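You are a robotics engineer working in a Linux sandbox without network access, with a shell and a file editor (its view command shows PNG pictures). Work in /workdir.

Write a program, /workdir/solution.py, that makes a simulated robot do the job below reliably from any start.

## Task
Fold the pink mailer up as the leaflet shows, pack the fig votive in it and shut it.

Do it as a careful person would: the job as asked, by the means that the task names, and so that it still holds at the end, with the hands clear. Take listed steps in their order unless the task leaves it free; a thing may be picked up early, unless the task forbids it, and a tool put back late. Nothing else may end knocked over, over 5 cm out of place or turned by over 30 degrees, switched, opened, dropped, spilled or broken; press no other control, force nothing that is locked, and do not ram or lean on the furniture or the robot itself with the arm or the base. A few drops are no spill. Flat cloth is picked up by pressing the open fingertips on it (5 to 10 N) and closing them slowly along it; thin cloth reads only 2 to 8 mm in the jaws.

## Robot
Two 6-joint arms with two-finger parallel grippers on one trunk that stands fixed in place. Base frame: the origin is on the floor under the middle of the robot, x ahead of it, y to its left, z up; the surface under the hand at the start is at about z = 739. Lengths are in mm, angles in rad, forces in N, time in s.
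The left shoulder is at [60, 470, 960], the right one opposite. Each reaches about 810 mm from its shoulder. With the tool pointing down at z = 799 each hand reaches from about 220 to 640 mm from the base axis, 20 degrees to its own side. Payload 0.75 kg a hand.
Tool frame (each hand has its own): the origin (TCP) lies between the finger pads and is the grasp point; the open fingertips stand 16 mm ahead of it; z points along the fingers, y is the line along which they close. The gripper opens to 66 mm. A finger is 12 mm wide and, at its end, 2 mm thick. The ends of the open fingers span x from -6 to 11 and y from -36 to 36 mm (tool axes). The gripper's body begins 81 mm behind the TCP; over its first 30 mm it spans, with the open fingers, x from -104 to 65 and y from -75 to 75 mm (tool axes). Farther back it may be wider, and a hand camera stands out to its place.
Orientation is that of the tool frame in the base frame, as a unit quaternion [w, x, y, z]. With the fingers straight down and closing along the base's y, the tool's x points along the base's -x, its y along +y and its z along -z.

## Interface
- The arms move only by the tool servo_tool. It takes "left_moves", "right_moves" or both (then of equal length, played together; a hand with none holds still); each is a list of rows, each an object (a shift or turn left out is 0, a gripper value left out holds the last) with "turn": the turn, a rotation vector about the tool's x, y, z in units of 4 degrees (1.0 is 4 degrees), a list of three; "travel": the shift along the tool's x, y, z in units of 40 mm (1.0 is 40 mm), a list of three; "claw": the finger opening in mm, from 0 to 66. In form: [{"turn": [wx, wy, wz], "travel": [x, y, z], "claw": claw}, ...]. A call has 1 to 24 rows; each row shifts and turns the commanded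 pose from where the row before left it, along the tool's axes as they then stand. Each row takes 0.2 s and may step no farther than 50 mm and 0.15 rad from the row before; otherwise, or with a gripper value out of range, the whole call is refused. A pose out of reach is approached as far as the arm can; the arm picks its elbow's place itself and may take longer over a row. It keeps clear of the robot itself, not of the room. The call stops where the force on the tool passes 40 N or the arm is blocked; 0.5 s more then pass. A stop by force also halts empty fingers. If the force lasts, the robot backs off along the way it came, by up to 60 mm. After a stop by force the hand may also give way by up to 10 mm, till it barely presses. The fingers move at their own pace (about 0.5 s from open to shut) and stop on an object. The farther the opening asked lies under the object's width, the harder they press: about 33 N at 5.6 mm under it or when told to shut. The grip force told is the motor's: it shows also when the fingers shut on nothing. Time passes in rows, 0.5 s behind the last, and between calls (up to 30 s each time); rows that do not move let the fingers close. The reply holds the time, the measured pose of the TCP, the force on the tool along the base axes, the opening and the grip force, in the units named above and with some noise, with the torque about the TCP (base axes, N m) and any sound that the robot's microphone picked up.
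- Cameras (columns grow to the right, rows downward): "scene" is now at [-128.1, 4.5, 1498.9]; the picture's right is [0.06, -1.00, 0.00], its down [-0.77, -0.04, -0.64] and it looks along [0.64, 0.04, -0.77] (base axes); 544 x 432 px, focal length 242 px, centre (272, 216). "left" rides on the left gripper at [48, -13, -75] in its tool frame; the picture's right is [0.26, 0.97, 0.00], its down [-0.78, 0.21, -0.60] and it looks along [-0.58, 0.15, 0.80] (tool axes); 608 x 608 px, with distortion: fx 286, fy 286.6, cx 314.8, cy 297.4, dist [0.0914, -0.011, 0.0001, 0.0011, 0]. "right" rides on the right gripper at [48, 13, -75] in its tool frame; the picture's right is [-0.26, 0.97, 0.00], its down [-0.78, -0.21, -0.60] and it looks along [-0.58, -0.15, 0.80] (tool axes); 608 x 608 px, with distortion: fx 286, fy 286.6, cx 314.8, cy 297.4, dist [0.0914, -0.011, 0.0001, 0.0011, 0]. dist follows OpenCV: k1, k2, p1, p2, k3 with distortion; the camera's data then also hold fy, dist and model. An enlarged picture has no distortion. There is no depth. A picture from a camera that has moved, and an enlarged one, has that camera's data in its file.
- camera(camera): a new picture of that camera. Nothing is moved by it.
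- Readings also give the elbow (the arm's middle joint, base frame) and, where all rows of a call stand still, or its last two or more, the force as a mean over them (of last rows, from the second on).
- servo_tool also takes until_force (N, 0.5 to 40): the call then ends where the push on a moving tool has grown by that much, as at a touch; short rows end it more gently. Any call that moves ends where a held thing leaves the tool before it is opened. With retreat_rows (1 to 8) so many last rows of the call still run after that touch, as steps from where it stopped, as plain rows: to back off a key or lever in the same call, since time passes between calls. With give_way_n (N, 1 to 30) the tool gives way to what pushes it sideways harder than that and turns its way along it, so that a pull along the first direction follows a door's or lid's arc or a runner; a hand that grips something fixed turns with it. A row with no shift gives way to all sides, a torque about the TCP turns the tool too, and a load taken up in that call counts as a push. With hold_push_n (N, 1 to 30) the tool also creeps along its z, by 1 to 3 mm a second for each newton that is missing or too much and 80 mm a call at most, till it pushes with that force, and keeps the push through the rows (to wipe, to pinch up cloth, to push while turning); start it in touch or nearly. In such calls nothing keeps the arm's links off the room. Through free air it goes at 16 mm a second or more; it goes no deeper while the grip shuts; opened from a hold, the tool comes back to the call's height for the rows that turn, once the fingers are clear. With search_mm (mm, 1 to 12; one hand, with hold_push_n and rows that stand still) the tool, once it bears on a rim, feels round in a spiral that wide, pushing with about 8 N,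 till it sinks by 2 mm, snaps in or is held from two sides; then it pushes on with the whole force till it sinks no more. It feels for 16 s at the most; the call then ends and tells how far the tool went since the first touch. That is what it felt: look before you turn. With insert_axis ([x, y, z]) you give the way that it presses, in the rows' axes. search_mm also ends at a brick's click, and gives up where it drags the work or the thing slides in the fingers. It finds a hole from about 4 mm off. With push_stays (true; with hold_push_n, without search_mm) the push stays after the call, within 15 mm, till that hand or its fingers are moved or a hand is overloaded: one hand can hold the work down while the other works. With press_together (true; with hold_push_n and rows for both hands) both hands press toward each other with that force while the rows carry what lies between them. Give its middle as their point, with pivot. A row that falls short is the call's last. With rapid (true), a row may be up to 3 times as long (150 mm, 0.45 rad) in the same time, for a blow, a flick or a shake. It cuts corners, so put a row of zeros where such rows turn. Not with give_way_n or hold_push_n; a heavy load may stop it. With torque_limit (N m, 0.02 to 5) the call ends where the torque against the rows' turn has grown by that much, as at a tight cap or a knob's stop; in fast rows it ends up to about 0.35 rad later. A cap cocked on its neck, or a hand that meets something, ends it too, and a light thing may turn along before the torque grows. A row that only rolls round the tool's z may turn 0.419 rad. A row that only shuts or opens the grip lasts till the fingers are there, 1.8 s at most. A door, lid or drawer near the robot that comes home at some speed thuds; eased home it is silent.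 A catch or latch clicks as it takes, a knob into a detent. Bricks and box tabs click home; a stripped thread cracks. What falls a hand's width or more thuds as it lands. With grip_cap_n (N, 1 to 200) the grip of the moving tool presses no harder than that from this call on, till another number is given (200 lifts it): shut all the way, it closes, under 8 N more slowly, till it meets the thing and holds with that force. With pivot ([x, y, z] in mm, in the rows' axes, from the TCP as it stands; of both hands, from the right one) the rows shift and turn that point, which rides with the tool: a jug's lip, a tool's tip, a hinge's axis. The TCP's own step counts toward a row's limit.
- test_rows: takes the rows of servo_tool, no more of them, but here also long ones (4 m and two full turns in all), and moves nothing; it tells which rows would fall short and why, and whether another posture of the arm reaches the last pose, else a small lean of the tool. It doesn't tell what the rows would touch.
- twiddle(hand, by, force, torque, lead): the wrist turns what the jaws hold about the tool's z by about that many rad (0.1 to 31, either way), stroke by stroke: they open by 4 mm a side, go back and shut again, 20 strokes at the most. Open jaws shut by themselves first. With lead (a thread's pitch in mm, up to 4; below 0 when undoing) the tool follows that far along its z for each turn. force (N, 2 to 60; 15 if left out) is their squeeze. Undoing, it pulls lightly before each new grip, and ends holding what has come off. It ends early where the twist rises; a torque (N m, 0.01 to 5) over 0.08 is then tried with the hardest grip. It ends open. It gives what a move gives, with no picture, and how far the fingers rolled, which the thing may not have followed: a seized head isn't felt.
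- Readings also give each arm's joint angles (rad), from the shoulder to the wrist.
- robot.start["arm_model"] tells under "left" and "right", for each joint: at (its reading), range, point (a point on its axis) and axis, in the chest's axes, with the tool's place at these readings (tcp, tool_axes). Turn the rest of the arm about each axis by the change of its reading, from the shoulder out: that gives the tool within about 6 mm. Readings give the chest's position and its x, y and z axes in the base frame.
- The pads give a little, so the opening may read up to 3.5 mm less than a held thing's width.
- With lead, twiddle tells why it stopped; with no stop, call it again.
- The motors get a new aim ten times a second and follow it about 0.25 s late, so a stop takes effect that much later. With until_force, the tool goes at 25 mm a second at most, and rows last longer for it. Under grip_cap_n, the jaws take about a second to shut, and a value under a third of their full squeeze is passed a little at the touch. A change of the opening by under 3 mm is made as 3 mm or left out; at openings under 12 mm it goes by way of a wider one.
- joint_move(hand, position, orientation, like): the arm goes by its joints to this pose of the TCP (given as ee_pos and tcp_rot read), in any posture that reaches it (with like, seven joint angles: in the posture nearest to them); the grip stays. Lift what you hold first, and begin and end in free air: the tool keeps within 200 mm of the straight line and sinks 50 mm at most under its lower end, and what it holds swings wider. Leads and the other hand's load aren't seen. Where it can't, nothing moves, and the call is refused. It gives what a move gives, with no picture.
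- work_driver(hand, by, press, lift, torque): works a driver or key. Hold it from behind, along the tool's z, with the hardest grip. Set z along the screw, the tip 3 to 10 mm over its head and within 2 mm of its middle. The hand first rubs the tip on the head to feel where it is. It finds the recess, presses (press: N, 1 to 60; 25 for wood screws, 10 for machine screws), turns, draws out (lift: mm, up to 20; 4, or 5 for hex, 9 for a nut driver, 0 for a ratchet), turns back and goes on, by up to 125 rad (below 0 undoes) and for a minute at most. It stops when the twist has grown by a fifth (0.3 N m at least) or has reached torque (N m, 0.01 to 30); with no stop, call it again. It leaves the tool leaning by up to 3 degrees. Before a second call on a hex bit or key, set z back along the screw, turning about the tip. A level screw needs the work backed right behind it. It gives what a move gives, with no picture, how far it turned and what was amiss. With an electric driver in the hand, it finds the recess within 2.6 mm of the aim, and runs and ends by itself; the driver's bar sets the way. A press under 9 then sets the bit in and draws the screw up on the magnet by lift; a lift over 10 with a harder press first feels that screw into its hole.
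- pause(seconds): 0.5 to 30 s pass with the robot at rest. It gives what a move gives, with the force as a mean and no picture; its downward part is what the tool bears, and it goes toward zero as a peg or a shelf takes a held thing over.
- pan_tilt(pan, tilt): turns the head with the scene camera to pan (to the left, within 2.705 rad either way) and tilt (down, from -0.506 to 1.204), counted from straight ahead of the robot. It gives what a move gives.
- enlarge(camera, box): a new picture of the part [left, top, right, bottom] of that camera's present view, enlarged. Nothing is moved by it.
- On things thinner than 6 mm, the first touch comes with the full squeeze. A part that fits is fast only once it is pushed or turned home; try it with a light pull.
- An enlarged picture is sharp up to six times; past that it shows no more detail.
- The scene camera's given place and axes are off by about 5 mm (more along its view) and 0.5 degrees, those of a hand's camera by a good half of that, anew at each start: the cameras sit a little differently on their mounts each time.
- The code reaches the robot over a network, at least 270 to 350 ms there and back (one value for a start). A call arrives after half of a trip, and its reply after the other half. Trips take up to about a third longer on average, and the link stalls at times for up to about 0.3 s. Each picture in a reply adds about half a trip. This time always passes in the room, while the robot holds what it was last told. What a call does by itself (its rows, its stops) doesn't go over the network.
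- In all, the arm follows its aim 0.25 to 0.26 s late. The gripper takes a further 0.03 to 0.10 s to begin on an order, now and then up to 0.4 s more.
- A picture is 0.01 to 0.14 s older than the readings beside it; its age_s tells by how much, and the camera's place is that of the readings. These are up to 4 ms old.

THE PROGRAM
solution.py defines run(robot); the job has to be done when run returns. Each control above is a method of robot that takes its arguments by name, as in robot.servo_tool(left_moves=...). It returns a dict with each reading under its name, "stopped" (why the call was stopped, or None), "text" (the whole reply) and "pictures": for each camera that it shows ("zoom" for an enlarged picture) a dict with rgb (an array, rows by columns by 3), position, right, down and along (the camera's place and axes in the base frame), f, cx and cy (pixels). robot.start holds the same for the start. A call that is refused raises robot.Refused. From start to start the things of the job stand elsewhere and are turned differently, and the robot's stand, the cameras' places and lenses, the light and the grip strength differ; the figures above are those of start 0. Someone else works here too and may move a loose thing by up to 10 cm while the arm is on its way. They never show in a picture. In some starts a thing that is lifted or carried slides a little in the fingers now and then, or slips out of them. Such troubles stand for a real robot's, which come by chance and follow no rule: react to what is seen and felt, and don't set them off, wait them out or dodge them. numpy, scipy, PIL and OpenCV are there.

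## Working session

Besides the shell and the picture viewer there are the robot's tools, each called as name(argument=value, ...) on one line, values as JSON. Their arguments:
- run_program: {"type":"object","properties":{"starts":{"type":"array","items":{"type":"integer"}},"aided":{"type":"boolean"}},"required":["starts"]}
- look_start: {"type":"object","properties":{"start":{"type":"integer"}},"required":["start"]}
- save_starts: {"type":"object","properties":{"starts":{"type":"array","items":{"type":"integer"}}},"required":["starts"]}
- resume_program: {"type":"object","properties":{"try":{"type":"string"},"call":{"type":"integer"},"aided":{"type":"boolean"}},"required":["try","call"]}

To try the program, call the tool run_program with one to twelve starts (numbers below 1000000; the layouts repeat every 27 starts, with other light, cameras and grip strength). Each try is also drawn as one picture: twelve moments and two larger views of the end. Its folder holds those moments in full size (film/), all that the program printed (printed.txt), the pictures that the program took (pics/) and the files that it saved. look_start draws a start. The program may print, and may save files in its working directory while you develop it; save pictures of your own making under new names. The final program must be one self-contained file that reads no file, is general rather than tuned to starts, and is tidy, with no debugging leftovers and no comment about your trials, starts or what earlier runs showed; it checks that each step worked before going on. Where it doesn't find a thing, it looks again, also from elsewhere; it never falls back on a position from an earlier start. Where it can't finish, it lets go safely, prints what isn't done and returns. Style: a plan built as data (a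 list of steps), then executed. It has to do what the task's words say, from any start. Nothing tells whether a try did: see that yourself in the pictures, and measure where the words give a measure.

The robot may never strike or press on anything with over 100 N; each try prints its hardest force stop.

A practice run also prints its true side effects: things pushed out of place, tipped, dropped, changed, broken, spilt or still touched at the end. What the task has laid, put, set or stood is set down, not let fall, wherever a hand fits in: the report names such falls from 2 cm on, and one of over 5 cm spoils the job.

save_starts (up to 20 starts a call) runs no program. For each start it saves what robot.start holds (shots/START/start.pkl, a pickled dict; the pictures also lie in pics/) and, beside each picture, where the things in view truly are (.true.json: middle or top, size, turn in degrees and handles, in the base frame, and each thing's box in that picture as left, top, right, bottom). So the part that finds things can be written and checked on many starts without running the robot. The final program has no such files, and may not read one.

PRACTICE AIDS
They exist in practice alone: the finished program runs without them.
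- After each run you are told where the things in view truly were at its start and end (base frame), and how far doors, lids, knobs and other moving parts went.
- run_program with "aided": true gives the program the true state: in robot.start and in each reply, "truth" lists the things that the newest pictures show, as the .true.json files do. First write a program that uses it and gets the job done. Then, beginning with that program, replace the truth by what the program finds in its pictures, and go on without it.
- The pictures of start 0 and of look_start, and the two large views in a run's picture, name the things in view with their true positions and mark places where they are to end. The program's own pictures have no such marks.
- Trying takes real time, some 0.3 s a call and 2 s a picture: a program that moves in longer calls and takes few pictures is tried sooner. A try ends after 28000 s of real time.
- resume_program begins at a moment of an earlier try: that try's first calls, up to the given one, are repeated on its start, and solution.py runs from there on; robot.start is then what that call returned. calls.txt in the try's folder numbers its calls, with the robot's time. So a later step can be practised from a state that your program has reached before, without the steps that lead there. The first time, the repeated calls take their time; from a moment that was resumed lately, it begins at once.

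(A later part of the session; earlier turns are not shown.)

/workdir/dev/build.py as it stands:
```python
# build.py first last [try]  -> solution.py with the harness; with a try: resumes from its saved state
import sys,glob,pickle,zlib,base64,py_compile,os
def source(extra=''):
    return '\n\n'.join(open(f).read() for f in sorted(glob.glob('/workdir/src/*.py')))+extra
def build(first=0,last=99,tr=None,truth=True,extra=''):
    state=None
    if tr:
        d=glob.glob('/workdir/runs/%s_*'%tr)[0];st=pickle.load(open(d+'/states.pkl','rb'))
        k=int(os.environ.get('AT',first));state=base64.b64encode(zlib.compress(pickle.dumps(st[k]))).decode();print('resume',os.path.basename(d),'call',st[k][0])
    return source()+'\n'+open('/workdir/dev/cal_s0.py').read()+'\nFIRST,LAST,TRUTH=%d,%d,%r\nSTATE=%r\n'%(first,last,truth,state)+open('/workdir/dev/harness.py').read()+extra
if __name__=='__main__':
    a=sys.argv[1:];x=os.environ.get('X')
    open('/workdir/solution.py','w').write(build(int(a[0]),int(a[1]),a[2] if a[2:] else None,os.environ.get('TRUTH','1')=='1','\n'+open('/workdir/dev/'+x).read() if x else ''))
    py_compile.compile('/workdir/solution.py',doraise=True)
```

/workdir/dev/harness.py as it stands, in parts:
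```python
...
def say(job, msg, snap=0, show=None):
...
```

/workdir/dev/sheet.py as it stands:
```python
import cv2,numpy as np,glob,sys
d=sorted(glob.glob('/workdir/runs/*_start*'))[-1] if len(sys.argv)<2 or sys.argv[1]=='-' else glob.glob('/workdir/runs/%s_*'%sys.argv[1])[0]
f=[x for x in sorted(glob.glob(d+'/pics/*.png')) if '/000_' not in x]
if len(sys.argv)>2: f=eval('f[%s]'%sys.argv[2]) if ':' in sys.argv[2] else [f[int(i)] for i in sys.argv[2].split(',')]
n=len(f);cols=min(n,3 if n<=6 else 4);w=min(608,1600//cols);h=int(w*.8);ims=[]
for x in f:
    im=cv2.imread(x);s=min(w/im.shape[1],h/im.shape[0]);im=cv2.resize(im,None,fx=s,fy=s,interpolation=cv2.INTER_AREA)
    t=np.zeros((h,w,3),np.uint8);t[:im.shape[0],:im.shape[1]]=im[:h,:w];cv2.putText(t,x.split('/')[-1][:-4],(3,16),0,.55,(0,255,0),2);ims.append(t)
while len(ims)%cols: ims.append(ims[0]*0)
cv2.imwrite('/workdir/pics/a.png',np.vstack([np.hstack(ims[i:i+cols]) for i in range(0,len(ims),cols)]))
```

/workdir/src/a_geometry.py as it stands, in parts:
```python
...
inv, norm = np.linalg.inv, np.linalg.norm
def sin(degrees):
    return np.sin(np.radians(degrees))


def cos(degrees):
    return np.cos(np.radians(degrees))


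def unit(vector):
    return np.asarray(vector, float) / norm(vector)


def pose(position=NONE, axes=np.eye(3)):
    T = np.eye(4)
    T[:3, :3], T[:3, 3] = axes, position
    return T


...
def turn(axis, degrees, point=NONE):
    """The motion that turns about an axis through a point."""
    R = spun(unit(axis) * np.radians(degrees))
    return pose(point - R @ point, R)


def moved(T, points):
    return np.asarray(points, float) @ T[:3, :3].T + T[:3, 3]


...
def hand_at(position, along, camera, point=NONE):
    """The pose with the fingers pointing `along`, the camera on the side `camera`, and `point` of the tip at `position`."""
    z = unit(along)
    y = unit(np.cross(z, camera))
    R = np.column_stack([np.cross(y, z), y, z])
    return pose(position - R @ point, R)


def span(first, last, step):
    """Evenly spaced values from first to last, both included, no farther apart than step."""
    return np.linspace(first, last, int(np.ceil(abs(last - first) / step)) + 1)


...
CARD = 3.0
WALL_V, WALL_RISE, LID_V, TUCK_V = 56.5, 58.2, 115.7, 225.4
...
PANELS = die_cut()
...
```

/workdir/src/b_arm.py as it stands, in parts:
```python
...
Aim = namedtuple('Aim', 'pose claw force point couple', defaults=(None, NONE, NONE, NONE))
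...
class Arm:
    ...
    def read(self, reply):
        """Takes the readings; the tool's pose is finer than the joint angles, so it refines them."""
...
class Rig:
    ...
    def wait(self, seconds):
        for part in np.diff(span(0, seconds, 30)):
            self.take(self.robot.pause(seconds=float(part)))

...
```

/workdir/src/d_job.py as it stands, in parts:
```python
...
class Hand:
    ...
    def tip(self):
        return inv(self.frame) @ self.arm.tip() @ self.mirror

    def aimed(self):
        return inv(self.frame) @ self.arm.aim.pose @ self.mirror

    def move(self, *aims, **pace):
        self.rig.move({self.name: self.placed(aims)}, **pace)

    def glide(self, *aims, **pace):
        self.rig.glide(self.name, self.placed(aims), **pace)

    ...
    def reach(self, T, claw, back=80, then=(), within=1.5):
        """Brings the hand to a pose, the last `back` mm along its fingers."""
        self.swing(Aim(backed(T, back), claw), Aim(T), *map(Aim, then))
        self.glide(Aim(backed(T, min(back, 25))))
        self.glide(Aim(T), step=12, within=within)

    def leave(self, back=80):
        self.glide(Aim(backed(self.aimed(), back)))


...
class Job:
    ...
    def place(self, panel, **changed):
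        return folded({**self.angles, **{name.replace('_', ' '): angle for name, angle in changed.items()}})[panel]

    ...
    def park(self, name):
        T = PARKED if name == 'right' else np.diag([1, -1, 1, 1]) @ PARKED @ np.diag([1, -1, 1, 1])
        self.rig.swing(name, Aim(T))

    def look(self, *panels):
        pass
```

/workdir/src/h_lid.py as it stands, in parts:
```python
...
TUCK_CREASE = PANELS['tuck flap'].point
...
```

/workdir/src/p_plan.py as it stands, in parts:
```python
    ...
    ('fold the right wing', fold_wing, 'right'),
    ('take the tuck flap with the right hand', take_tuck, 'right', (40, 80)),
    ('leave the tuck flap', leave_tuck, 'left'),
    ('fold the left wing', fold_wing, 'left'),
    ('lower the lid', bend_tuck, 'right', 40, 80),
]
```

resume_program(try="050_start0", call=276, aided=true)

```text
start 0: the program ran to its end; ended at 760 s after 72 calls; force stops 0; side effects: vt mailer flap is still touched; vt mailer right dust is still touched; picture: runs/052_start0/film.png
truly, at the start (base frame, mm): pink mailer middle [392.0, 53.0, 742.0], turned -45.0 degrees; fig votive middle [608.0, -151.0, 768.0], turned 139.0 degrees; pink mailer inside top [395.0, 56.0, 744.0], turned -45.0 degrees; pink mailer left back ear middle [375.0, 191.0, 743.0], turned to -0.0 degrees (shut 90.0, open 0.0); pink mailer left lid wing middle [444.0, 244.0, 743.0], turned to 0.0 degrees (shut 90.0, open 0.0); pink mailer left outer wall middle [309.0, 137.0, 742.0], turned to -0.0 degrees (shut 90.0, open 0.0); pink mailer left wall top middle [286.0, 160.0, 742.0], turned to -0.0 degrees (shut 90.0, open 0.0); pink mailer back wall middle [453.0, 114.0, 743.0], turned to 0.2 degrees (shut 90.0, open 0.0); pink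 mailer left inner wall middle [263.0, 183.0, 742.0], turned to -0.0 degrees (shut 90.0, open 0.0); grey silicone mat middle [482.0, 125.0, 741.0], turned -135.0 degrees; pink mailer lid middle [513.0, 174.0, 743.0], turned to 0.1 degrees (shut 90.0, open 0.0); pink mailer right front ear middle [410.0, -84.0, 742.0], turned to 0.0 degrees (shut 90.0, open 0.0); pink mailer front wall middle [332.0, -7.0, 742.0], turned to 0.0 degrees (shut 90.0, open 0.0); pink mailer left front ear middle [255.0, 71.0, 742.0], turned to 0.0 degrees (shut 90.0, open 0.0); pink mailer tuck flap middle [570.0, 231.0, 744.0], turned to -0.0 degrees (shut 90.0, open 0.0); pink mailer right outer wall middle [476.0, -30.0, 742.0], turned to -0.0 degrees (shut 90.0, open 0.0)
truly, at the end (base frame, mm): pink mailer middle [375.0, 49.0, 743.0], turned -93.0 degrees; fig votive middle [383.0, 24.0, 762.0], turned 104.0 degrees; pink mailer inside top [379.0, 48.0, 745.0], turned -93.0 degrees; pink mailer right lid wing middle [371.0, -29.0, 824.0], turned to 91.1 degrees (shut 90.0, open 0.0); pink mailer tuck flap middle [329.0, 50.0, 864.0], turned to 74.4 degrees (shut 90.0, open 0.0); pink mailer right wall top middle [370.0, -37.0, 802.0], turned to 81.6 degrees (shut 90.0, open 0.0); pink mailer lid middle [391.0, 47.0, 840.0], turned to 45.6 degrees (shut 90.0, open 0.0); pink mailer right front ear middle [339.0, -35.0, 770.0], turned to 89.5 degrees (shut 90.0, open 0.0); pink mailer right inner wall middle [371.0, -33.0, 773.0], turned to 97.6 degrees (shut 90.0, open 0.0); pink mailer right outer wall middle [370.0, -40.0, 772.0], turned to 89.6 degrees (shut 90.0, open 0.0); pink mailer front wall middle [319.0, 51.0, 772.0], turned to 89.5 degrees (shut 90.0, open 0.0); pink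 mailer left lid wing middle [380.0, 120.0, 826.0], turned to 100.9 degrees (shut 90.0, open 0.0); pink mailer left wall top middle [380.0, 133.0, 804.0], turned to 82.6 degrees (shut 90.0, open 0.0); pink mailer back wall middle [431.0, 45.0, 773.0], turned to 91.1 degrees (shut 90.0, open 0.0); pink mailer left outer wall middle [380.0, 137.0, 774.0], turned to 89.6 degrees (shut 90.0, open 0.0); pink mailer left inner wall middle [380.0, 129.0, 775.0], turned to 96.6 degrees (shut 90.0, open 0.0)
truly, parts that move: pink mailer left back ear turns from 90 (shut) to 0 (open) degrees: -0 at the start, -0 to -0 on the way, -0 at the end; pink mailer left lid wing turns from 90 (shut) to 0 (open) degrees: 0 at the start, -7.4 to 172 on the way, 100.9 at the end; pink mailer left outer wall turns from 90 (shut) to 0 (open) degrees: -0 at the start, -0 to 89.6 on the way, 89.6 at the end; pink mailer left wall top turns from 90 (shut) to 0 (open) degrees: -0 at the start, -0 to 82.6 on the way, 82.6 at the end; pink mailer back wall turns from 90 (shut) to 0 (open) degrees: 0.2 at the start, 0.2 to 91.1 on the way, 91.1 at the end; pink mailer left inner wall turns from 90 (shut) to 0 (open) degrees: -0 at the start, -0 to 96.6 on the way, 96.6 at the end; pink mailer lid turns from 90 (shut) to 0 (open) degrees: 0.1 at the start, -26.4 to 45.6 on the way, 45.6 at the end; pink mailer right front ear turns from 90 (shut) to 0 (open) degrees: 0 at the start, 0 to 89.5 on the way, 89.5 at the end
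,1 r-1,0,0 F-2,-4,6 g2 
back box -1,7,0 0/0 fig 20,17,20/0 b=90 lid=-14 tuck=70 Llidw=-1 |l -49,66,182 e-1,2,0 r0,0,0 F0,2,-5 g2 
== 26 fold the right wing (call 309, t=683)
push box -1,6,2 0/2 fig 20,17,23/2 lid=-18 tuck=72 Rlidw=12 |l -49,67,185 e-1,3,3 r0,0,0 F1,1,-4 g2 |r 116,77,118 e2,3,-3 r0,0,0 F-5,11,-4 g0 
push box -1,6,2 -1/2 Rlidw=36 |l -49,67,185 e-1,3,4 r0,0,0 F0,1,-4 g2 |r 109,59,124 e2,3,-2 r0,0,-1 F-5,10,-4 g0 
push box -4,2,3 -1/3 fig 19,12,24/3 lid=-21 tuck=74 Rlidw=56 |l -49,68,186 e-1,3,4 r0,0,0 F1,0,-4 g2 |r 97,46,128 e4,4,-2 r0,0,-1 F-3,9,0 g0 
push box -5,3,4 -1/3 Rlidw=86 |l -50,68,186 e-2,3,4 r0,0,0 F-1,3,-5 g2 |r 79,42,130 e2,4,-1 r0,0,0 F-4,7,-3 g0 
push box -5,4,4 -1/3 Rlidw=115 |l -50,68,186 e-2,4,4 r0,0,0 F0,3,-5 g2 |r 61,43,128 e1,0,-1 r0,0,0 F7,-3,4 g0 
push box -4,7,3 -1/3 fig 17,17,24/3 lid=-19 Rlidw=140 |l -51,69,186 e-3,4,5 r0,0,0 F0,3,-4 g2 |r 49,52,125 e1,-1,-2 r0,0,0 F8,-5,3 g0 
push box -4,10,3 0/3 fig 18,19,24/3 tuck=72 Rlidw=156 |l -51,69,187 e-3,5,5 r0,0,1 F0,2,-4 g2 |r 43,61,122 e0,-2,-2 r0,0,0 F8,-7,4 g0 
look box -2,12,4 0/4 fig 19,21,24/4 b=90 lid=-18 tuck=72 Llidw=-1 Lo=90 Lt=83 Li=97 Rfe=90 Rlidw=92 Ro=90 Rt=82 Ri=98 
== 27 take the tuck flap with the right hand (call 324, t=712)
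holds box -3,-2,4 0/3 |l -48,57,189 e-2,4,7 r0,0,1 F-2,2,-3 g2 |r 47,68,181 e-1,0,0 r0,0,0 F6,-4,4 g2 
== 28 leave the tuck flap (call 330, t=724)
== 29 fold the left wing (call 332, t=727)
push box -2,-5,3 0/3 fig 22,6,23/3 tuck=70 Llidw=4 |l -115,75,117 e-1,0,-3 r0,0,0 F2,8,-3 g0 |r 45,67,180 e-3,-1,-2 r0,0,0 F2,-2,2 g2 
push box -2,-6,3 0/2 Llidw=25 |l -110,60,123 e-3,4,-3 r0,0,0 F1,10,-3 g0 |r 44,67,180 e-4,-1,-2 r0,0,0 F3,-2,3 g2 
push box -2,-8,3 0/2 fig 22,3,23/2 Llidw=54 |l -97,47,129 e-4,4,-2 r0,0,0 F-1,9,0 g0 |r 44,66,179 e-4,-2,-2 r0,0,0 F3,-2,2 g2 
push box 1,-8,3 0/2 fig 25,3,24/2 lid=-20 tuck=72 Llidw=96 |l -80,42,131 e-3,3,-1 r0,0,0 F0,8,-4 g0 |r 46,69,179 e-2,1,-3 r0,0,0 F4,-1,1 g2 
push box 0,-3,2 0/2 fig 24,7,22/2 lid=-18 tuck=70 Llidw=136 |l -60,45,129 e0,1,-1 r0,0,0 F-2,0,3 g0 |r 47,70,179 e-1,2,-3 r0,0,0 F4,0,0 g2 
push box 0,-3,2 0/2 Llidw=161 |l -48,53,125 e0,-1,-1 r0,0,0 F-5,-6,3 g0 |r 47,70,178 e-1,2,-3 r0,0,0 F3,0,1 g2 
push box 0,4,1 -1/1 fig 24,13,21/1 lid=-13 tuck=66 Llidw=172 |l -42,62,122 e1,-1,-1 r0,0,-1 F-3,-7,2 g0 |r 47,71,178 e-1,3,-3 r0,0,0 F3,0,2 g2 
look box -1,4,1 -1/1 f=90 b=91 lid=-12 tuck=66 Llidw=101 Lo=90 Lt=83 Li=97 Rfe=90 Rlidw=91 Ro=90 Rt=82 Ri=98 
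== 30 lower the lid (call 347, t=754)
```

```bash
cd /workdir; head -14 runs/052_start0/printed.txt | cut -c1-200; python dev/sheet.py 052
```

```text
== 23 take the votive (call 276, t=607)
-149.83151938514092 24
there box 0,0,0 0/0 fig 189,246,27/0 b=89 lid=-26 Llidw=-1 Ro=90 Rt=82 Ri=98 |r 186,248,25 e0,-1,0 r0,0,0 F2,-4,-3 g66 
49.1 22.7
49.1 23.0
== 24 put the votive in (call 285, t=624)
above box 0,0,0 0/0 fig 26,2,53/0 f=89 Lo=90 Lt=83 Li=97 Rfe=90 |r 24,6,53 e0,-2,-1 r0,0,0 F10,-3,-1 g49 
down box 0,0,0 0/0 fig 23,11,21/1 |r 21,14,20 e-3,0,1 r0,0,0 F13,-4,4 g49 
look box 2,-1,0 0/0 fig 24,10,20/0 f=89 lid=-26 Llidw=-1 Lo=90 Lt=83 Li=97 Rfe=90 Ro=90 Rt=82 
== 25 crease the tuck flap (call 298, t=650)
holds box 0,0,0 0/0 |l -48,121,182 e0,1,-1 r0,0,0 F-3,-8,2 g2 
bent box -1,9,0 0/0 fig 21,20,20/0 lid=-12 tuck=135 Llidw=-7 |l -48,66,152 e0,1,1 r-1,0,0 F-2,-4,6 g2 
back box -1,7,0 0/0 fig 20,17,20/0 b=90 lid=-14 tuck=70 Llidw=-1 |l -49,66,182 e-1,2,0 r0,0,0 F0,2,-5 g2 
== 26 fold the right wing (call 309, t=683)
```

View /workdir/pics/a.png

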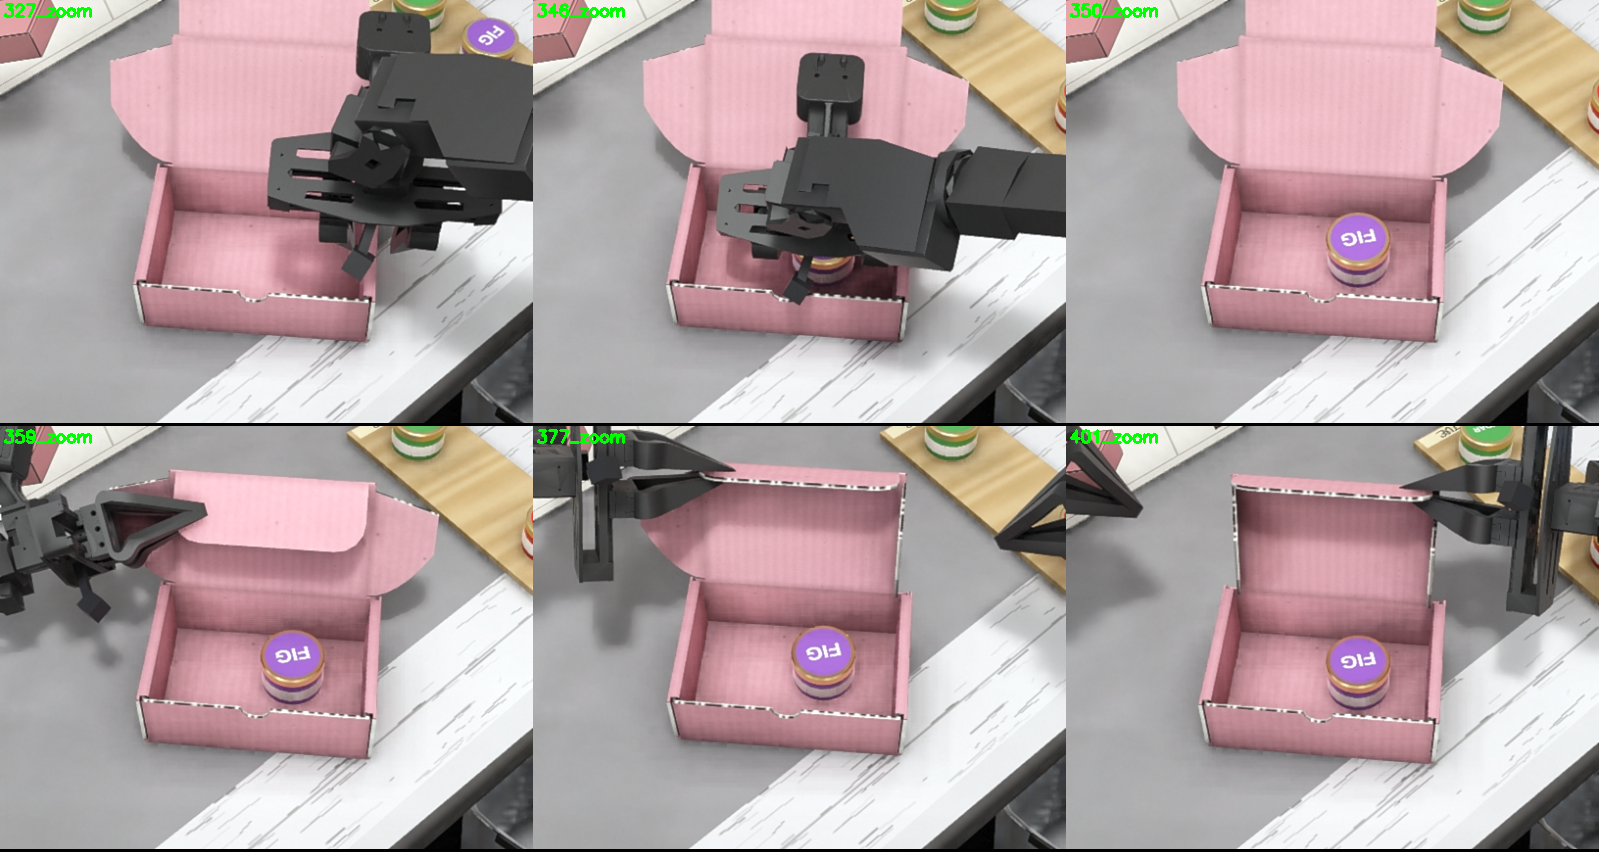

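```bash
cd /workdir; cat >> src/h_lid.py <<'E'


def on_corner(job, lid, tuck, gap=None, roll=0, u=30, leg=28, steep=45):
    """One fingertip on the lid and the other on the tuck flap, astride their crease; `roll` lifts the second one off."""
    on_lid = TUCK_CREASE + [u, -leg, -CARD / 2]
    across = moved(turn(U, tuck, TUCK_CREASE), TUCK_CREASE + [u, leg, -CARD / 2]) - on_lid
    out, gap = np.cross(unit(across), U), gap or norm(across)
    T = hand_at(on_lid, -cos(steep) * U - sin(steep) * out, out, [-4.8, 0, 0])
    return Aim(job.place('lid', lid=lid) @ pose(turn(U, -roll)[:3, :3] @ unit(across) * gap / 2) @ turn(U, -roll, on_lid) @ T, gap)


def take_corner(job):
    hand, lid = job.hand('left'), job.angles['lid']
    wide = on_corner(job, lid - 3, 70, 58)
    hand.reach(wide.pose, wide.claw, back=60, then=[on_corner(job, angle, 118).pose for angle in (lid, 45, 68)], within=2)
    say(job, 'astride')


def tuck_in(job, tuck=118):
    """The left hand squeezes the tuck flap inward, carries the lid down until the flap is behind the front wall, and presses it home."""
    hand, lid = job.hand('left'), job.angles['lid']
    hand.move(*[on_corner(job, lid, angle) for angle in span(70, tuck, 8)], step=4, bend=3)
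    say(job, 'squeezed', snap=1)
    for angle in span(lid, 69, 12)[1:]:
        hand.move(*[on_corner(job, a, tuck) for a in (angle - 6, angle)], step=6, bend=3)
        say(job, 'lower')
    say(job, 'in', snap=1)
    hand.move(on_corner(job, 69, tuck, 44, 22), on_corner(job, 69, tuck, 56, 48), step=4, bend=4)
    say(job, 'off')
    for angle in (76, 83, 90, 93):
        hand.move(on_corner(job, angle, tuck, 56, 48 + angle - 69)._replace(force=-3 * Z * (angle > 85)), step=3, bend=3)
        say(job, 'press')
    say(job, 'home', snap=1)
    hand.glide(Aim(pose(40 * Z) @ hand.aimed()), step=4)
    job.look()
    job.rig.wait(20)
    job.look()
E
python - <<'E'
p='src/p_plan.py';s=open(p).read()
i=s.index("    ('lower the lid'")
s=s[:i].replace("'right', (40, 80))","'right', (15, 75))")+"""    ('draw the lid forward', bend_tuck, 'right', 15, 75),
    ('take the corner of the lid', take_corner),
    ('leave the tuck flap', leave_tuck, 'right'),
    ('tuck the lid in', tuck_in),
]
"""
open(p,'w').write(s)
E
FING=1 python dev/dry2.py 30 33 0 | cut -c1-300 | grep -v "^2 0"| head -50;python dev/build.py 30 33 052
```

```text
-149.7987899428398 24
start 0 [392.  53.] 274 calls 535 s
    30 draw the lid forward: r fing+1/tuck flap -5
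    33 tuck the lid in: l fing+1/tuck flap -9; l fing-1/lid -11; l fing-1/tuck flap -13; l fing-1/left lid wing -15; l rail/lid 4; l rail/tuck flap 7; l rail/left lid wing 3; l cam/tuck flap -9
resume 052_start0 call 347
```

resume_program(try="052_start0", call=347, aided=true)

```text
start 0: the program ran to its end; ended at 821 s after 25 calls; force stops 0; side effects: vt mailer flap is still touched; picture: runs/053_start0/film.png
truly, at the start (base frame, mm): pink mailer middle [392.0, 53.0, 742.0], turned -45.0 degrees; fig votive middle [608.0, -151.0, 768.0], turned 139.0 degrees; pink mailer inside top [395.0, 56.0, 744.0], turned -45.0 degrees; pink mailer left back ear middle [375.0, 191.0, 743.0], turned to -0.0 degrees (shut 90.0, open 0.0); pink mailer left lid wing middle [444.0, 244.0, 743.0], turned to 0.0 degrees (shut 90.0, open 0.0); pink mailer left outer wall middle [309.0, 137.0, 742.0], turned to -0.0 degrees (shut 90.0, open 0.0); pink mailer left wall top middle [286.0, 160.0, 742.0], turned to -0.0 degrees (shut 90.0, open 0.0); pink mailer back wall middle [453.0, 114.0, 743.0], turned to 0.2 degrees (shut 90.0, open 0.0); pink mailer left inner wall middle [263.0, 183.0, 742.0], turned to -0.0 degrees (shut 90.0, open 0.0); grey silicone mat middle [482.0, 125.0, 741.0], turned -135.0 degrees; pink mailer lid middle [513.0, 174.0, 743.0], turned to 0.1 degrees (shut 90.0, open 0.0); pink mailer right front ear middle [410.0, -84.0, 742.0], turned to 0.0 degrees (shut 90.0, open 0.0); pink mailer front wall middle [332.0, -7.0, 742.0], turned to 0.0 degrees (shut 90.0, open 0.0); pink mailer left front ear middle [255.0, 71.0, 742.0], turned to 0.0 degrees (shut 90.0, open 0.0); pink mailer tuck flap middle [570.0, 231.0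, 744.0], turned to -0.0 degrees (shut 90.0, open 0.0); pink mailer right outer wall middle [476.0, -30.0, 742.0], turned to -0.0 degrees (shut 90.0, open 0.0)
truly, at the end (base frame, mm): pink mailer middle [362.0, 40.0, 742.0], turned -87.0 degrees; pink mailer inside top [366.0, 40.0, 744.0], turned -87.0 degrees; pink mailer left lid wing middle [356.0, 112.0, 814.0], turned to 100.8 degrees (shut 90.0, open 0.0); pink mailer tuck flap middle [304.0, 37.0, 847.0], turned to 67.1 degrees (shut 90.0, open 0.0); pink mailer lid middle [371.0, 40.0, 831.0], turned to 55.8 degrees (shut 90.0, open 0.0); pink mailer left wall top middle [358.0, 125.0, 802.0], turned to 82.6 degrees (shut 90.0, open 0.0); pink mailer left inner wall middle [358.0, 121.0, 773.0], turned to 96.6 degrees (shut 90.0, open 0.0); pink mailer left outer wall middle [358.0, 128.0, 772.0], turned to 89.6 degrees (shut 90.0, open 0.0); pink mailer front wall middle [306.0, 37.0, 771.0], turned to 90.6 degrees (shut 90.0, open 0.0); pink mailer right lid wing middle [362.0, -38.0, 814.0], turned to 88.8 degrees (shut 90.0, open 0.0); pink mailer left back ear middle [389.0, 126.0, 770.0], turned to 89.5 degrees (shut 90.0, open 0.0); pink mailer right wall top middle [365.0, -45.0, 802.0], turned to 81.6 degrees (shut 90.0, open 0.0); pink mailer back wall middle [418.0, 42.0, 772.0], turned to 90.9 degrees (shut 90.0, open 0.0); pink mailer right outer wall middle [366.0, -49.0, 772.0], turned to 89.6 degrees (shut 90.0, open 0.0); pink mailer right inner wall middle [365.0, -42.0, 773.0], turned to 97.6 degrees (shut 90.0, open 0.0); grey silicone mat middle [482.0, 124.0, 741.0], turned -135.0 degrees
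truly, parts that move: pink mailer left back ear turns from 90 (shut) to 0 (open) degrees: -0 at the start, -0 to 89.5 on the way, 89.5 at the end; pink mailer left lid wing turns from 90 (shut) to 0 (open) degrees: 0 at the start, -7.4 to 172 on the way, 100.8 at the end; pink mailer left outer wall turns from 90 (shut) to 0 (open) degrees: -0 at the start, -0 to 89.6 on the way, 89.6 at the end; pink mailer left wall top turns from 90 (shut) to 0 (open) degrees: -0 at the start, -0 to 82.6 on the way, 82.6 at the end; pink mailer back wall turns from 90 (shut) to 0 (open) degrees: 0.2 at the start, 0.2 to 91.3 on the way, 90.9 at the end; pink mailer left inner wall turns from 90 (shut) to 0 (open) degrees: -0 at the start, -0 to 96.6 on the way, 96.6 at the end; pink mailer lid turns from 90 (shut) to 0 (open) degrees: 0.1 at the start, -26.4 to 85.8 on the way, 55.8 at the end; pink mailer right front ear turns from 90 (shut) to 0 (open) degrees: 0 at the start, 0 to 89.5 on the way, 89.5 at the end
== 30 draw the lid forward (call 347, t=755)
== 31 take the corner of the lid (call 348, t=758)
astride box 1,-12,0 -1/0 fig 24,-3,20/0 f=90 b=91 lid=17 tuck=74 Llidw=101 Lo=90 Lt=83 Li=97 Rfe=90 Rlidw=91 Ro=90 Rt=82 Ri=98 |l -28,20,163 e-1,0,1 r0,0,0 F1,1,3 g58 |r 48,-4,165 e0,-2,-1 r0,0,0 F-1,1,5 g2 
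== 32 leave the tuck flap (call 352, t=767)
== 33 tuck the lid in (call 354, t=770)
squeezed box 7,-21,0 5/0 fig 29,10,20/0 lid=20 tuck=70 Rlidw=85 |l -27,21,146 e0,1,-1 r0,0,0 F3,8,-3 g33 |r 112,-27,167 e-2,-1,1 r0,0,0 F-4,2,-6 g30 
lower box 7,-21,0 5/0 lid=30 |l -26,7,141 e0,2,2 r0,0,0 F4,8,-1 g33 |r 113,-27,168 e-1,-1,2 r0,0,0 F-4,3,-6 g30 
lower box 7,-21,0 5/0 lid=41 Rlidw=88 |l -26,-7,130 e1,2,2 r0,0,0 F4,7,-2 g33 |r 113,-27,168 e-1,-1,2 r0,0,0 F-3,2,-6 g30 
lower box 7,-21,0 5/0 lid=54 |l -26,-18,119 e1,2,4 r0,-1,0 F4,5,-3 g33 |r 113,-27,168 e-1,-1,2 r0,0,0 F-3,2,-6 g30 
lower box 7,-21,0 5/0 lid=68 |l -25,-29,102 e2,0,2 r0,0,0 F2,1,5 g33 |r 113,-27,169 e-1,-1,3 r0,0,0 F-3,2,-6 g30 
lower box 7,-21,0 5/0 lid=82 Rlidw=89 |l -24,-35,86 e2,0,2 r0,0,0 F1,0,6 g33 |r 113,-27,169 e-1,-1,3 r0,0,0 F-3,1,-5 g30 
in box 7,-21,0 5/0 |l -24,-35,86 e2,0,2 r0,0,0 F1,0,6 g33 |r 113,-27,169 e-1,-1,3 r0,0,0 F-3,1,-5 g30 
off box 7,-22,0 6/0 lid=69 tuck=67 |l -26,-46,97 e0,1,-1 r0,0,0 F-4,-5,2 g56 |r 113,-27,169 e-1,-1,4 r0,1,0 F-1,1,-5 g30 
press box 7,-22,0 6/0 lid=72 |l -25,-51,90 e1,0,1 r0,0,0 F0,0,3 g56 |r 113,-27,170 e-1,-1,4 r0,1,0 F-1,1,-4 g30 
press box 7,-22,0 6/0 lid=79 tuck=68 |l -25,-52,81 e2,0,2 r0,0,0 F0,1,5 g56 |r 113,-27,170 e0,-1,4 r0,1,0 F-2,1,-4 g30 
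press box 7,-21,0 6/0 f=91 lid=85 tuck=61 |l -26,-53,74 e1,0,4 r1,0,0 F-3,-4,13 g55 |r 113,-27,170 e-1,-1,5 r0,1,0 F-1,1,-5 g30 
press box 7,-21,0 6/0 tuck=56 |l -25,-52,73 e2,1,8 r1,-1,0 F-9,-7,19 g55 |r 113,-27,171 e0,-1,5 r0,1,0 F-1,1,-5 g30 
home box 7,-21,0 5/0 |l -25,-52,73 e2,1,8 r1,-1,0 F-9,-7,19 g55 |r 113,-27,171 e0,-1,5 r0,1,0 F-1,1,-5 g30 
look box 7,-21,0 6/0 f=91 b=91 lid=59 tuck=67 Llidw=101 Lo=90 Lt=83 Li=97 Rfe=90 Rlidw=89 Ro=90 Rt=82 Ri=98 
look box 0,0,0 0/0 f=91 b=91 lid=56 tuck=67 Llidw=101 Lo=90 Lt=83 Li=97 Rfe=90 Rlidw=89 Ro=90 Rt=82 Ri=98
```

```bash
cd /workdir; cat > src/h_lid.py <<'E'
# ---------------------------------------------------------------- the lid

TUCK_CREASE = PANELS['tuck flap'].point
ON_TUCK = hand_at([50, TUCK_V + 30, CARD / 2], [-cos(20), -sin(20), 0], V)
# A fingertip's way from behind a wing until it is over-bent: its u and z on the flat lid, the hand's lean and nod.
WING_WAY = [(114, -18, 45, 0), (114, 2, 45, 2), (107, 22, 48, 10), (93, 36, 52, 17), (77, 40, 56, 22),
            (60, 35, 60, 26), (48, 24, 62, 28), (43, 14, 62, 28)]


def holding_tuck(job, **angles):
    return job.place('tuck flap', **angles) @ ON_TUCK


def bend_tuck(job, name, lid, tuck):
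    """Brings the lid and the tuck flap to these angles, by the flap, while bearing down along the lid."""
    hand = job.hand(name)

    def bearing(lid, tuck, press):
        T, place = holding_tuck(job, lid=lid, tuck_flap=tuck), job.place('lid', lid=lid)
        return Aim(pose(-0.5 * press * Z) @ T, 0, -press * Z, moved(inv(T) @ place, TUCK_CREASE + 50 * U))

    first = np.array([job.angles['lid'], job.angles['tuck flap']])
    steps = [first + ([lid, tuck] - first) * part for part in span(0, 1, 8 / abs([lid, tuck] - first).max())[1:]]
    hand.move(*[bearing(*angles, 2) for angles in steps], bearing(lid, tuck, 4), step=8, bend=4)
    job.angles.update({'lid': lid, 'tuck flap': tuck})


def take_tuck(job, name, *later):
    """Pinches the tuck flap from the side; `later` are angles of lid and flap that the hand must be able to reach."""
    hand = job.hand(name)
    outward = job.place('tuck flap')[:3, :3] @ -Z
    hand.reach(pose(3 * outward) @ holding_tuck(job), 26, back=60,
               then=[holding_tuck(job, lid=lid, tuck_flap=tuck) for lid, tuck in later], within=2)
    hand.move(Aim(holding_tuck(job), 0), rest=3, grip_cap_n=200)
    say(job, 'holds')


def leave_tuck(job, name):
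    hand = job.hand(name)
    hand.move(Aim(pose(job.place('tuck flap')[:3, :3] @ (-4 * Z)) @ holding_tuck(job), 16), rest=2)
    hand.leave(70)


def crease_tuck(job, bend=142, seconds=8):
    """The left hand pinches the tuck flap from the side and rolls it well past a right angle."""
    take_tuck(job, 'left', (-15, 70), (-15, bend))
    bend_tuck(job, 'left', -15, bend)
    say(job, 'bent')
    job.rig.wait(seconds)
    bend_tuck(job, 'left', -15, 66)
    say(job, 'back')


def fold_wing(job, side, seconds=4):
    """A fingertip pushes the wing round until it lies nearly flat on the lid, which the other hand holds."""
    hand, lid = job.hand(side), job.place('lid')

    def pushing(u, z, lean, nod):
        along = [-sin(lean) * cos(nod), -cos(lean) * cos(nod), -sin(nod)]
        return Aim(lid @ hand_at([u, LID_V + 62, z], along, -V), 0)

    aims = [pushing(*place) for place in WING_WAY]
    hand.reach(aims[0].pose, 0, back=60, then=[aim.pose for aim in aims], within=3)
    hand.move(*aims[1:], step=8, bend=4)
    say(job, 'pushed')
    job.rig.wait(seconds)
    hand.move(*aims[-2:2:-1], step=6, bend=4)
    hand.leave(60)
    job.angles[f'{side} lid wing'] = 92
    say(job, 'left', snap=1)


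def pass_tuck(job):
    """The right hand takes the tuck flap over from the left hand."""
    holder = job.hand('left')
    job.box = pose(job.box[:3, :3] @ ((holder.tip() - holding_tuck(job))[:3, 3] * [-1, 1, 1])) @ job.box
    take_tuck(job, 'right', (45, 66))
    leave_tuck(job, 'left')
    bend_tuck(job, 'right', job.angles['lid'] + 1, 66)
    say(job, 'passed')


def draw_lid(job):
    """Bends the lid forward until its wings are in the box; it springs back to about upright."""
    bend_tuck(job, 'right', 44, 66)
    say(job, 'drawn')
    job.rig.wait(3)
    bend_tuck(job, 'right', 16, 70)
    leave_tuck(job, 'right')
    job.park('right')
    job.park('left')
    job.look()


def on_corner(job, lid, tuck, gap=None, roll=0, u=25, leg=28, steep=45):
    """One fingertip on the lid and the other on the tuck flap, astride their crease; `roll` lifts the second one off."""
    on_lid = TUCK_CREASE + [u, -leg, -CARD / 2]
    across = moved(turn(U, tuck, TUCK_CREASE), TUCK_CREASE + [u, leg, -CARD / 2]) - on_lid
    out, gap = np.cross(unit(across), U), gap or norm(across)
    T = pose(unit(across) * gap / 2) @ hand_at(on_lid, -cos(steep) * U - sin(steep) * out, out, [-4.8, 0, 0])
    return Aim(job.place('lid', lid=lid) @ turn(U, -roll, on_lid) @ T, gap)


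def tuck_in(job, tuck=118):
    """The left hand squeezes the tuck flap inward, carries the lid down until the flap is behind the front wall, and presses it home."""
    hand, lid, first = job.hand('left'), job.angles['lid'], job.angles['tuck flap']
    wide = on_corner(job, lid - 4, first - 8, 62)
    hand.reach(wide.pose, wide.claw, back=60, then=[on_corner(job, angle, tuck).pose for angle in (lid, 45, 68)], within=2)
    say(job, 'astride')
    hand.move(*[on_corner(job, lid + 3, angle) for angle in span(first - 8, 90, 8)], step=4, bend=3)
    say(job, 'half')
    hand.move(*[on_corner(job, lid + 3, angle) for angle in span(97, tuck, 8)], step=4, bend=3)
    say(job, 'squeezed', snap=1)
    for angle in span(lid, 69, 12)[1:]:
        hand.move(*[on_corner(job, a, tuck) for a in (angle - 6, angle)], step=6, bend=3)
        say(job, 'lower')
    say(job, 'in', snap=1)
    hand.move(on_corner(job, 69, tuck, 44, 22), on_corner(job, 69, tuck, 56, 48), step=4, bend=4)
    say(job, 'off')
    for angle in (76, 83, 90, 93):
        hand.move(on_corner(job, angle, tuck, 56, 48 + angle - 69)._replace(force=-3 * Z * (angle > 85)), step=3, bend=3)
        say(job, 'press')
    say(job, 'home', snap=1)
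    hand.glide(Aim(pose(40 * Z) @ hand.aimed()), step=4)
    job.look()
    job.rig.wait(20)
    job.look()
E
python - <<'E'
p='src/p_plan.py';s=open(p).read()
i=s.index("    ('take the tuck flap with the right")
s=s[:i]+"""    ('pass the tuck flap to the right hand', pass_tuck),
    ('fold the left wing', fold_wing, 'left'),
    ('draw the lid forward', draw_lid),
    ('tuck the lid in', tuck_in),
]
"""
open(p,'w').write(s)
E
python dev/dry2.py 25 30 0 | cut -c1-300 | grep -v "^2 0"| head -50;python dev/build.py 25 30 052
```

```text
-149.7987899428398 24
start 0 [392.  53.] 268 calls 550 s
    25 crease the tuck flap: l body/leaflet 6; ~l body/leaflet 6
    30 tuck the lid in: l rail/lid 1; l rail/tuck flap 4; l rail/left lid wing 0; l cam/tuck flap -13; l body/tuck flap 6
resume 052_start0 call 298
```

```bash
cd /workdir; ls; wc -l src/*.py dev/*.py solution.py; ls runs | tail -5
```

```text
__pycache__
dev
geo.py
pics
runs
shots
solution.py
src
start0
summ.py
   140 src/a_geometry.py
   258 src/b_arm.py
   102 src/d_job.py
   139 src/e_steps.py
   148 src/f_sides.py
    72 src/g_votive.py
   127 src/h_lid.py
    33 src/p_plan.py
    12 dev/an10.py
     8 dev/an11.py
    16 dev/an12.py
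    26 dev/an13.py
    21 dev/an14.py
     7 dev/an15.py
    14 dev/an3.py
    17 dev/an4.py
    26 dev/an5.py
    37 dev/an6.py
    14 dev/an7.py
    45 dev/an8.py
    33 dev/an9.py
    35 dev/arm.py
    78 dev/armlib.py
    43 dev/base.py
    30 dev/body.py
    14 dev/build.py
    43 dev/cal0.py
    22 dev/cal1.py
    29 dev/cal2.py
    25 dev/cal3.py
    20 dev/cal4.py
     1 dev/cal_s0.py
    49 dev/col.py
   103 dev/ctl.py
    25 dev/dry.py
    85 dev/dry2.py
    38 dev/e1.py
    17 dev/e10.py
    29 dev/e11.py
    28 dev/e12.py
    25 dev/e13.py
    18 dev/e2.py
    24 dev/e3.py
    28 dev/e4.py
    25 dev/e5.py
    20 dev/e6.py
    16 dev/e7.py
    17 dev/e8.py
    29 dev/e9.py
    38 dev/exp.py
    53 dev/fing.py
    56 dev/fit0.py
   119 dev/harness.py
    21 dev/k.py
    28 dev/kin.py
    17 dev/ov.py
    12 dev/plan2.py
    10 dev/sheet.py
     5 dev/t1.py
    11 dev/t2.py
     9 dev/t3.py
    16 dev/t4.py
    11 dev/tl.py
    21 dev/vis.py
    17 dev/x1.py
    13 dev/x2.py
     9 dev/x3.py
    18 dev/x4.py
     9 dev/x5.py
  1157 solution.py
  3861 total
049_start0
050_start0
051_start0
052_start0
053_start0
```

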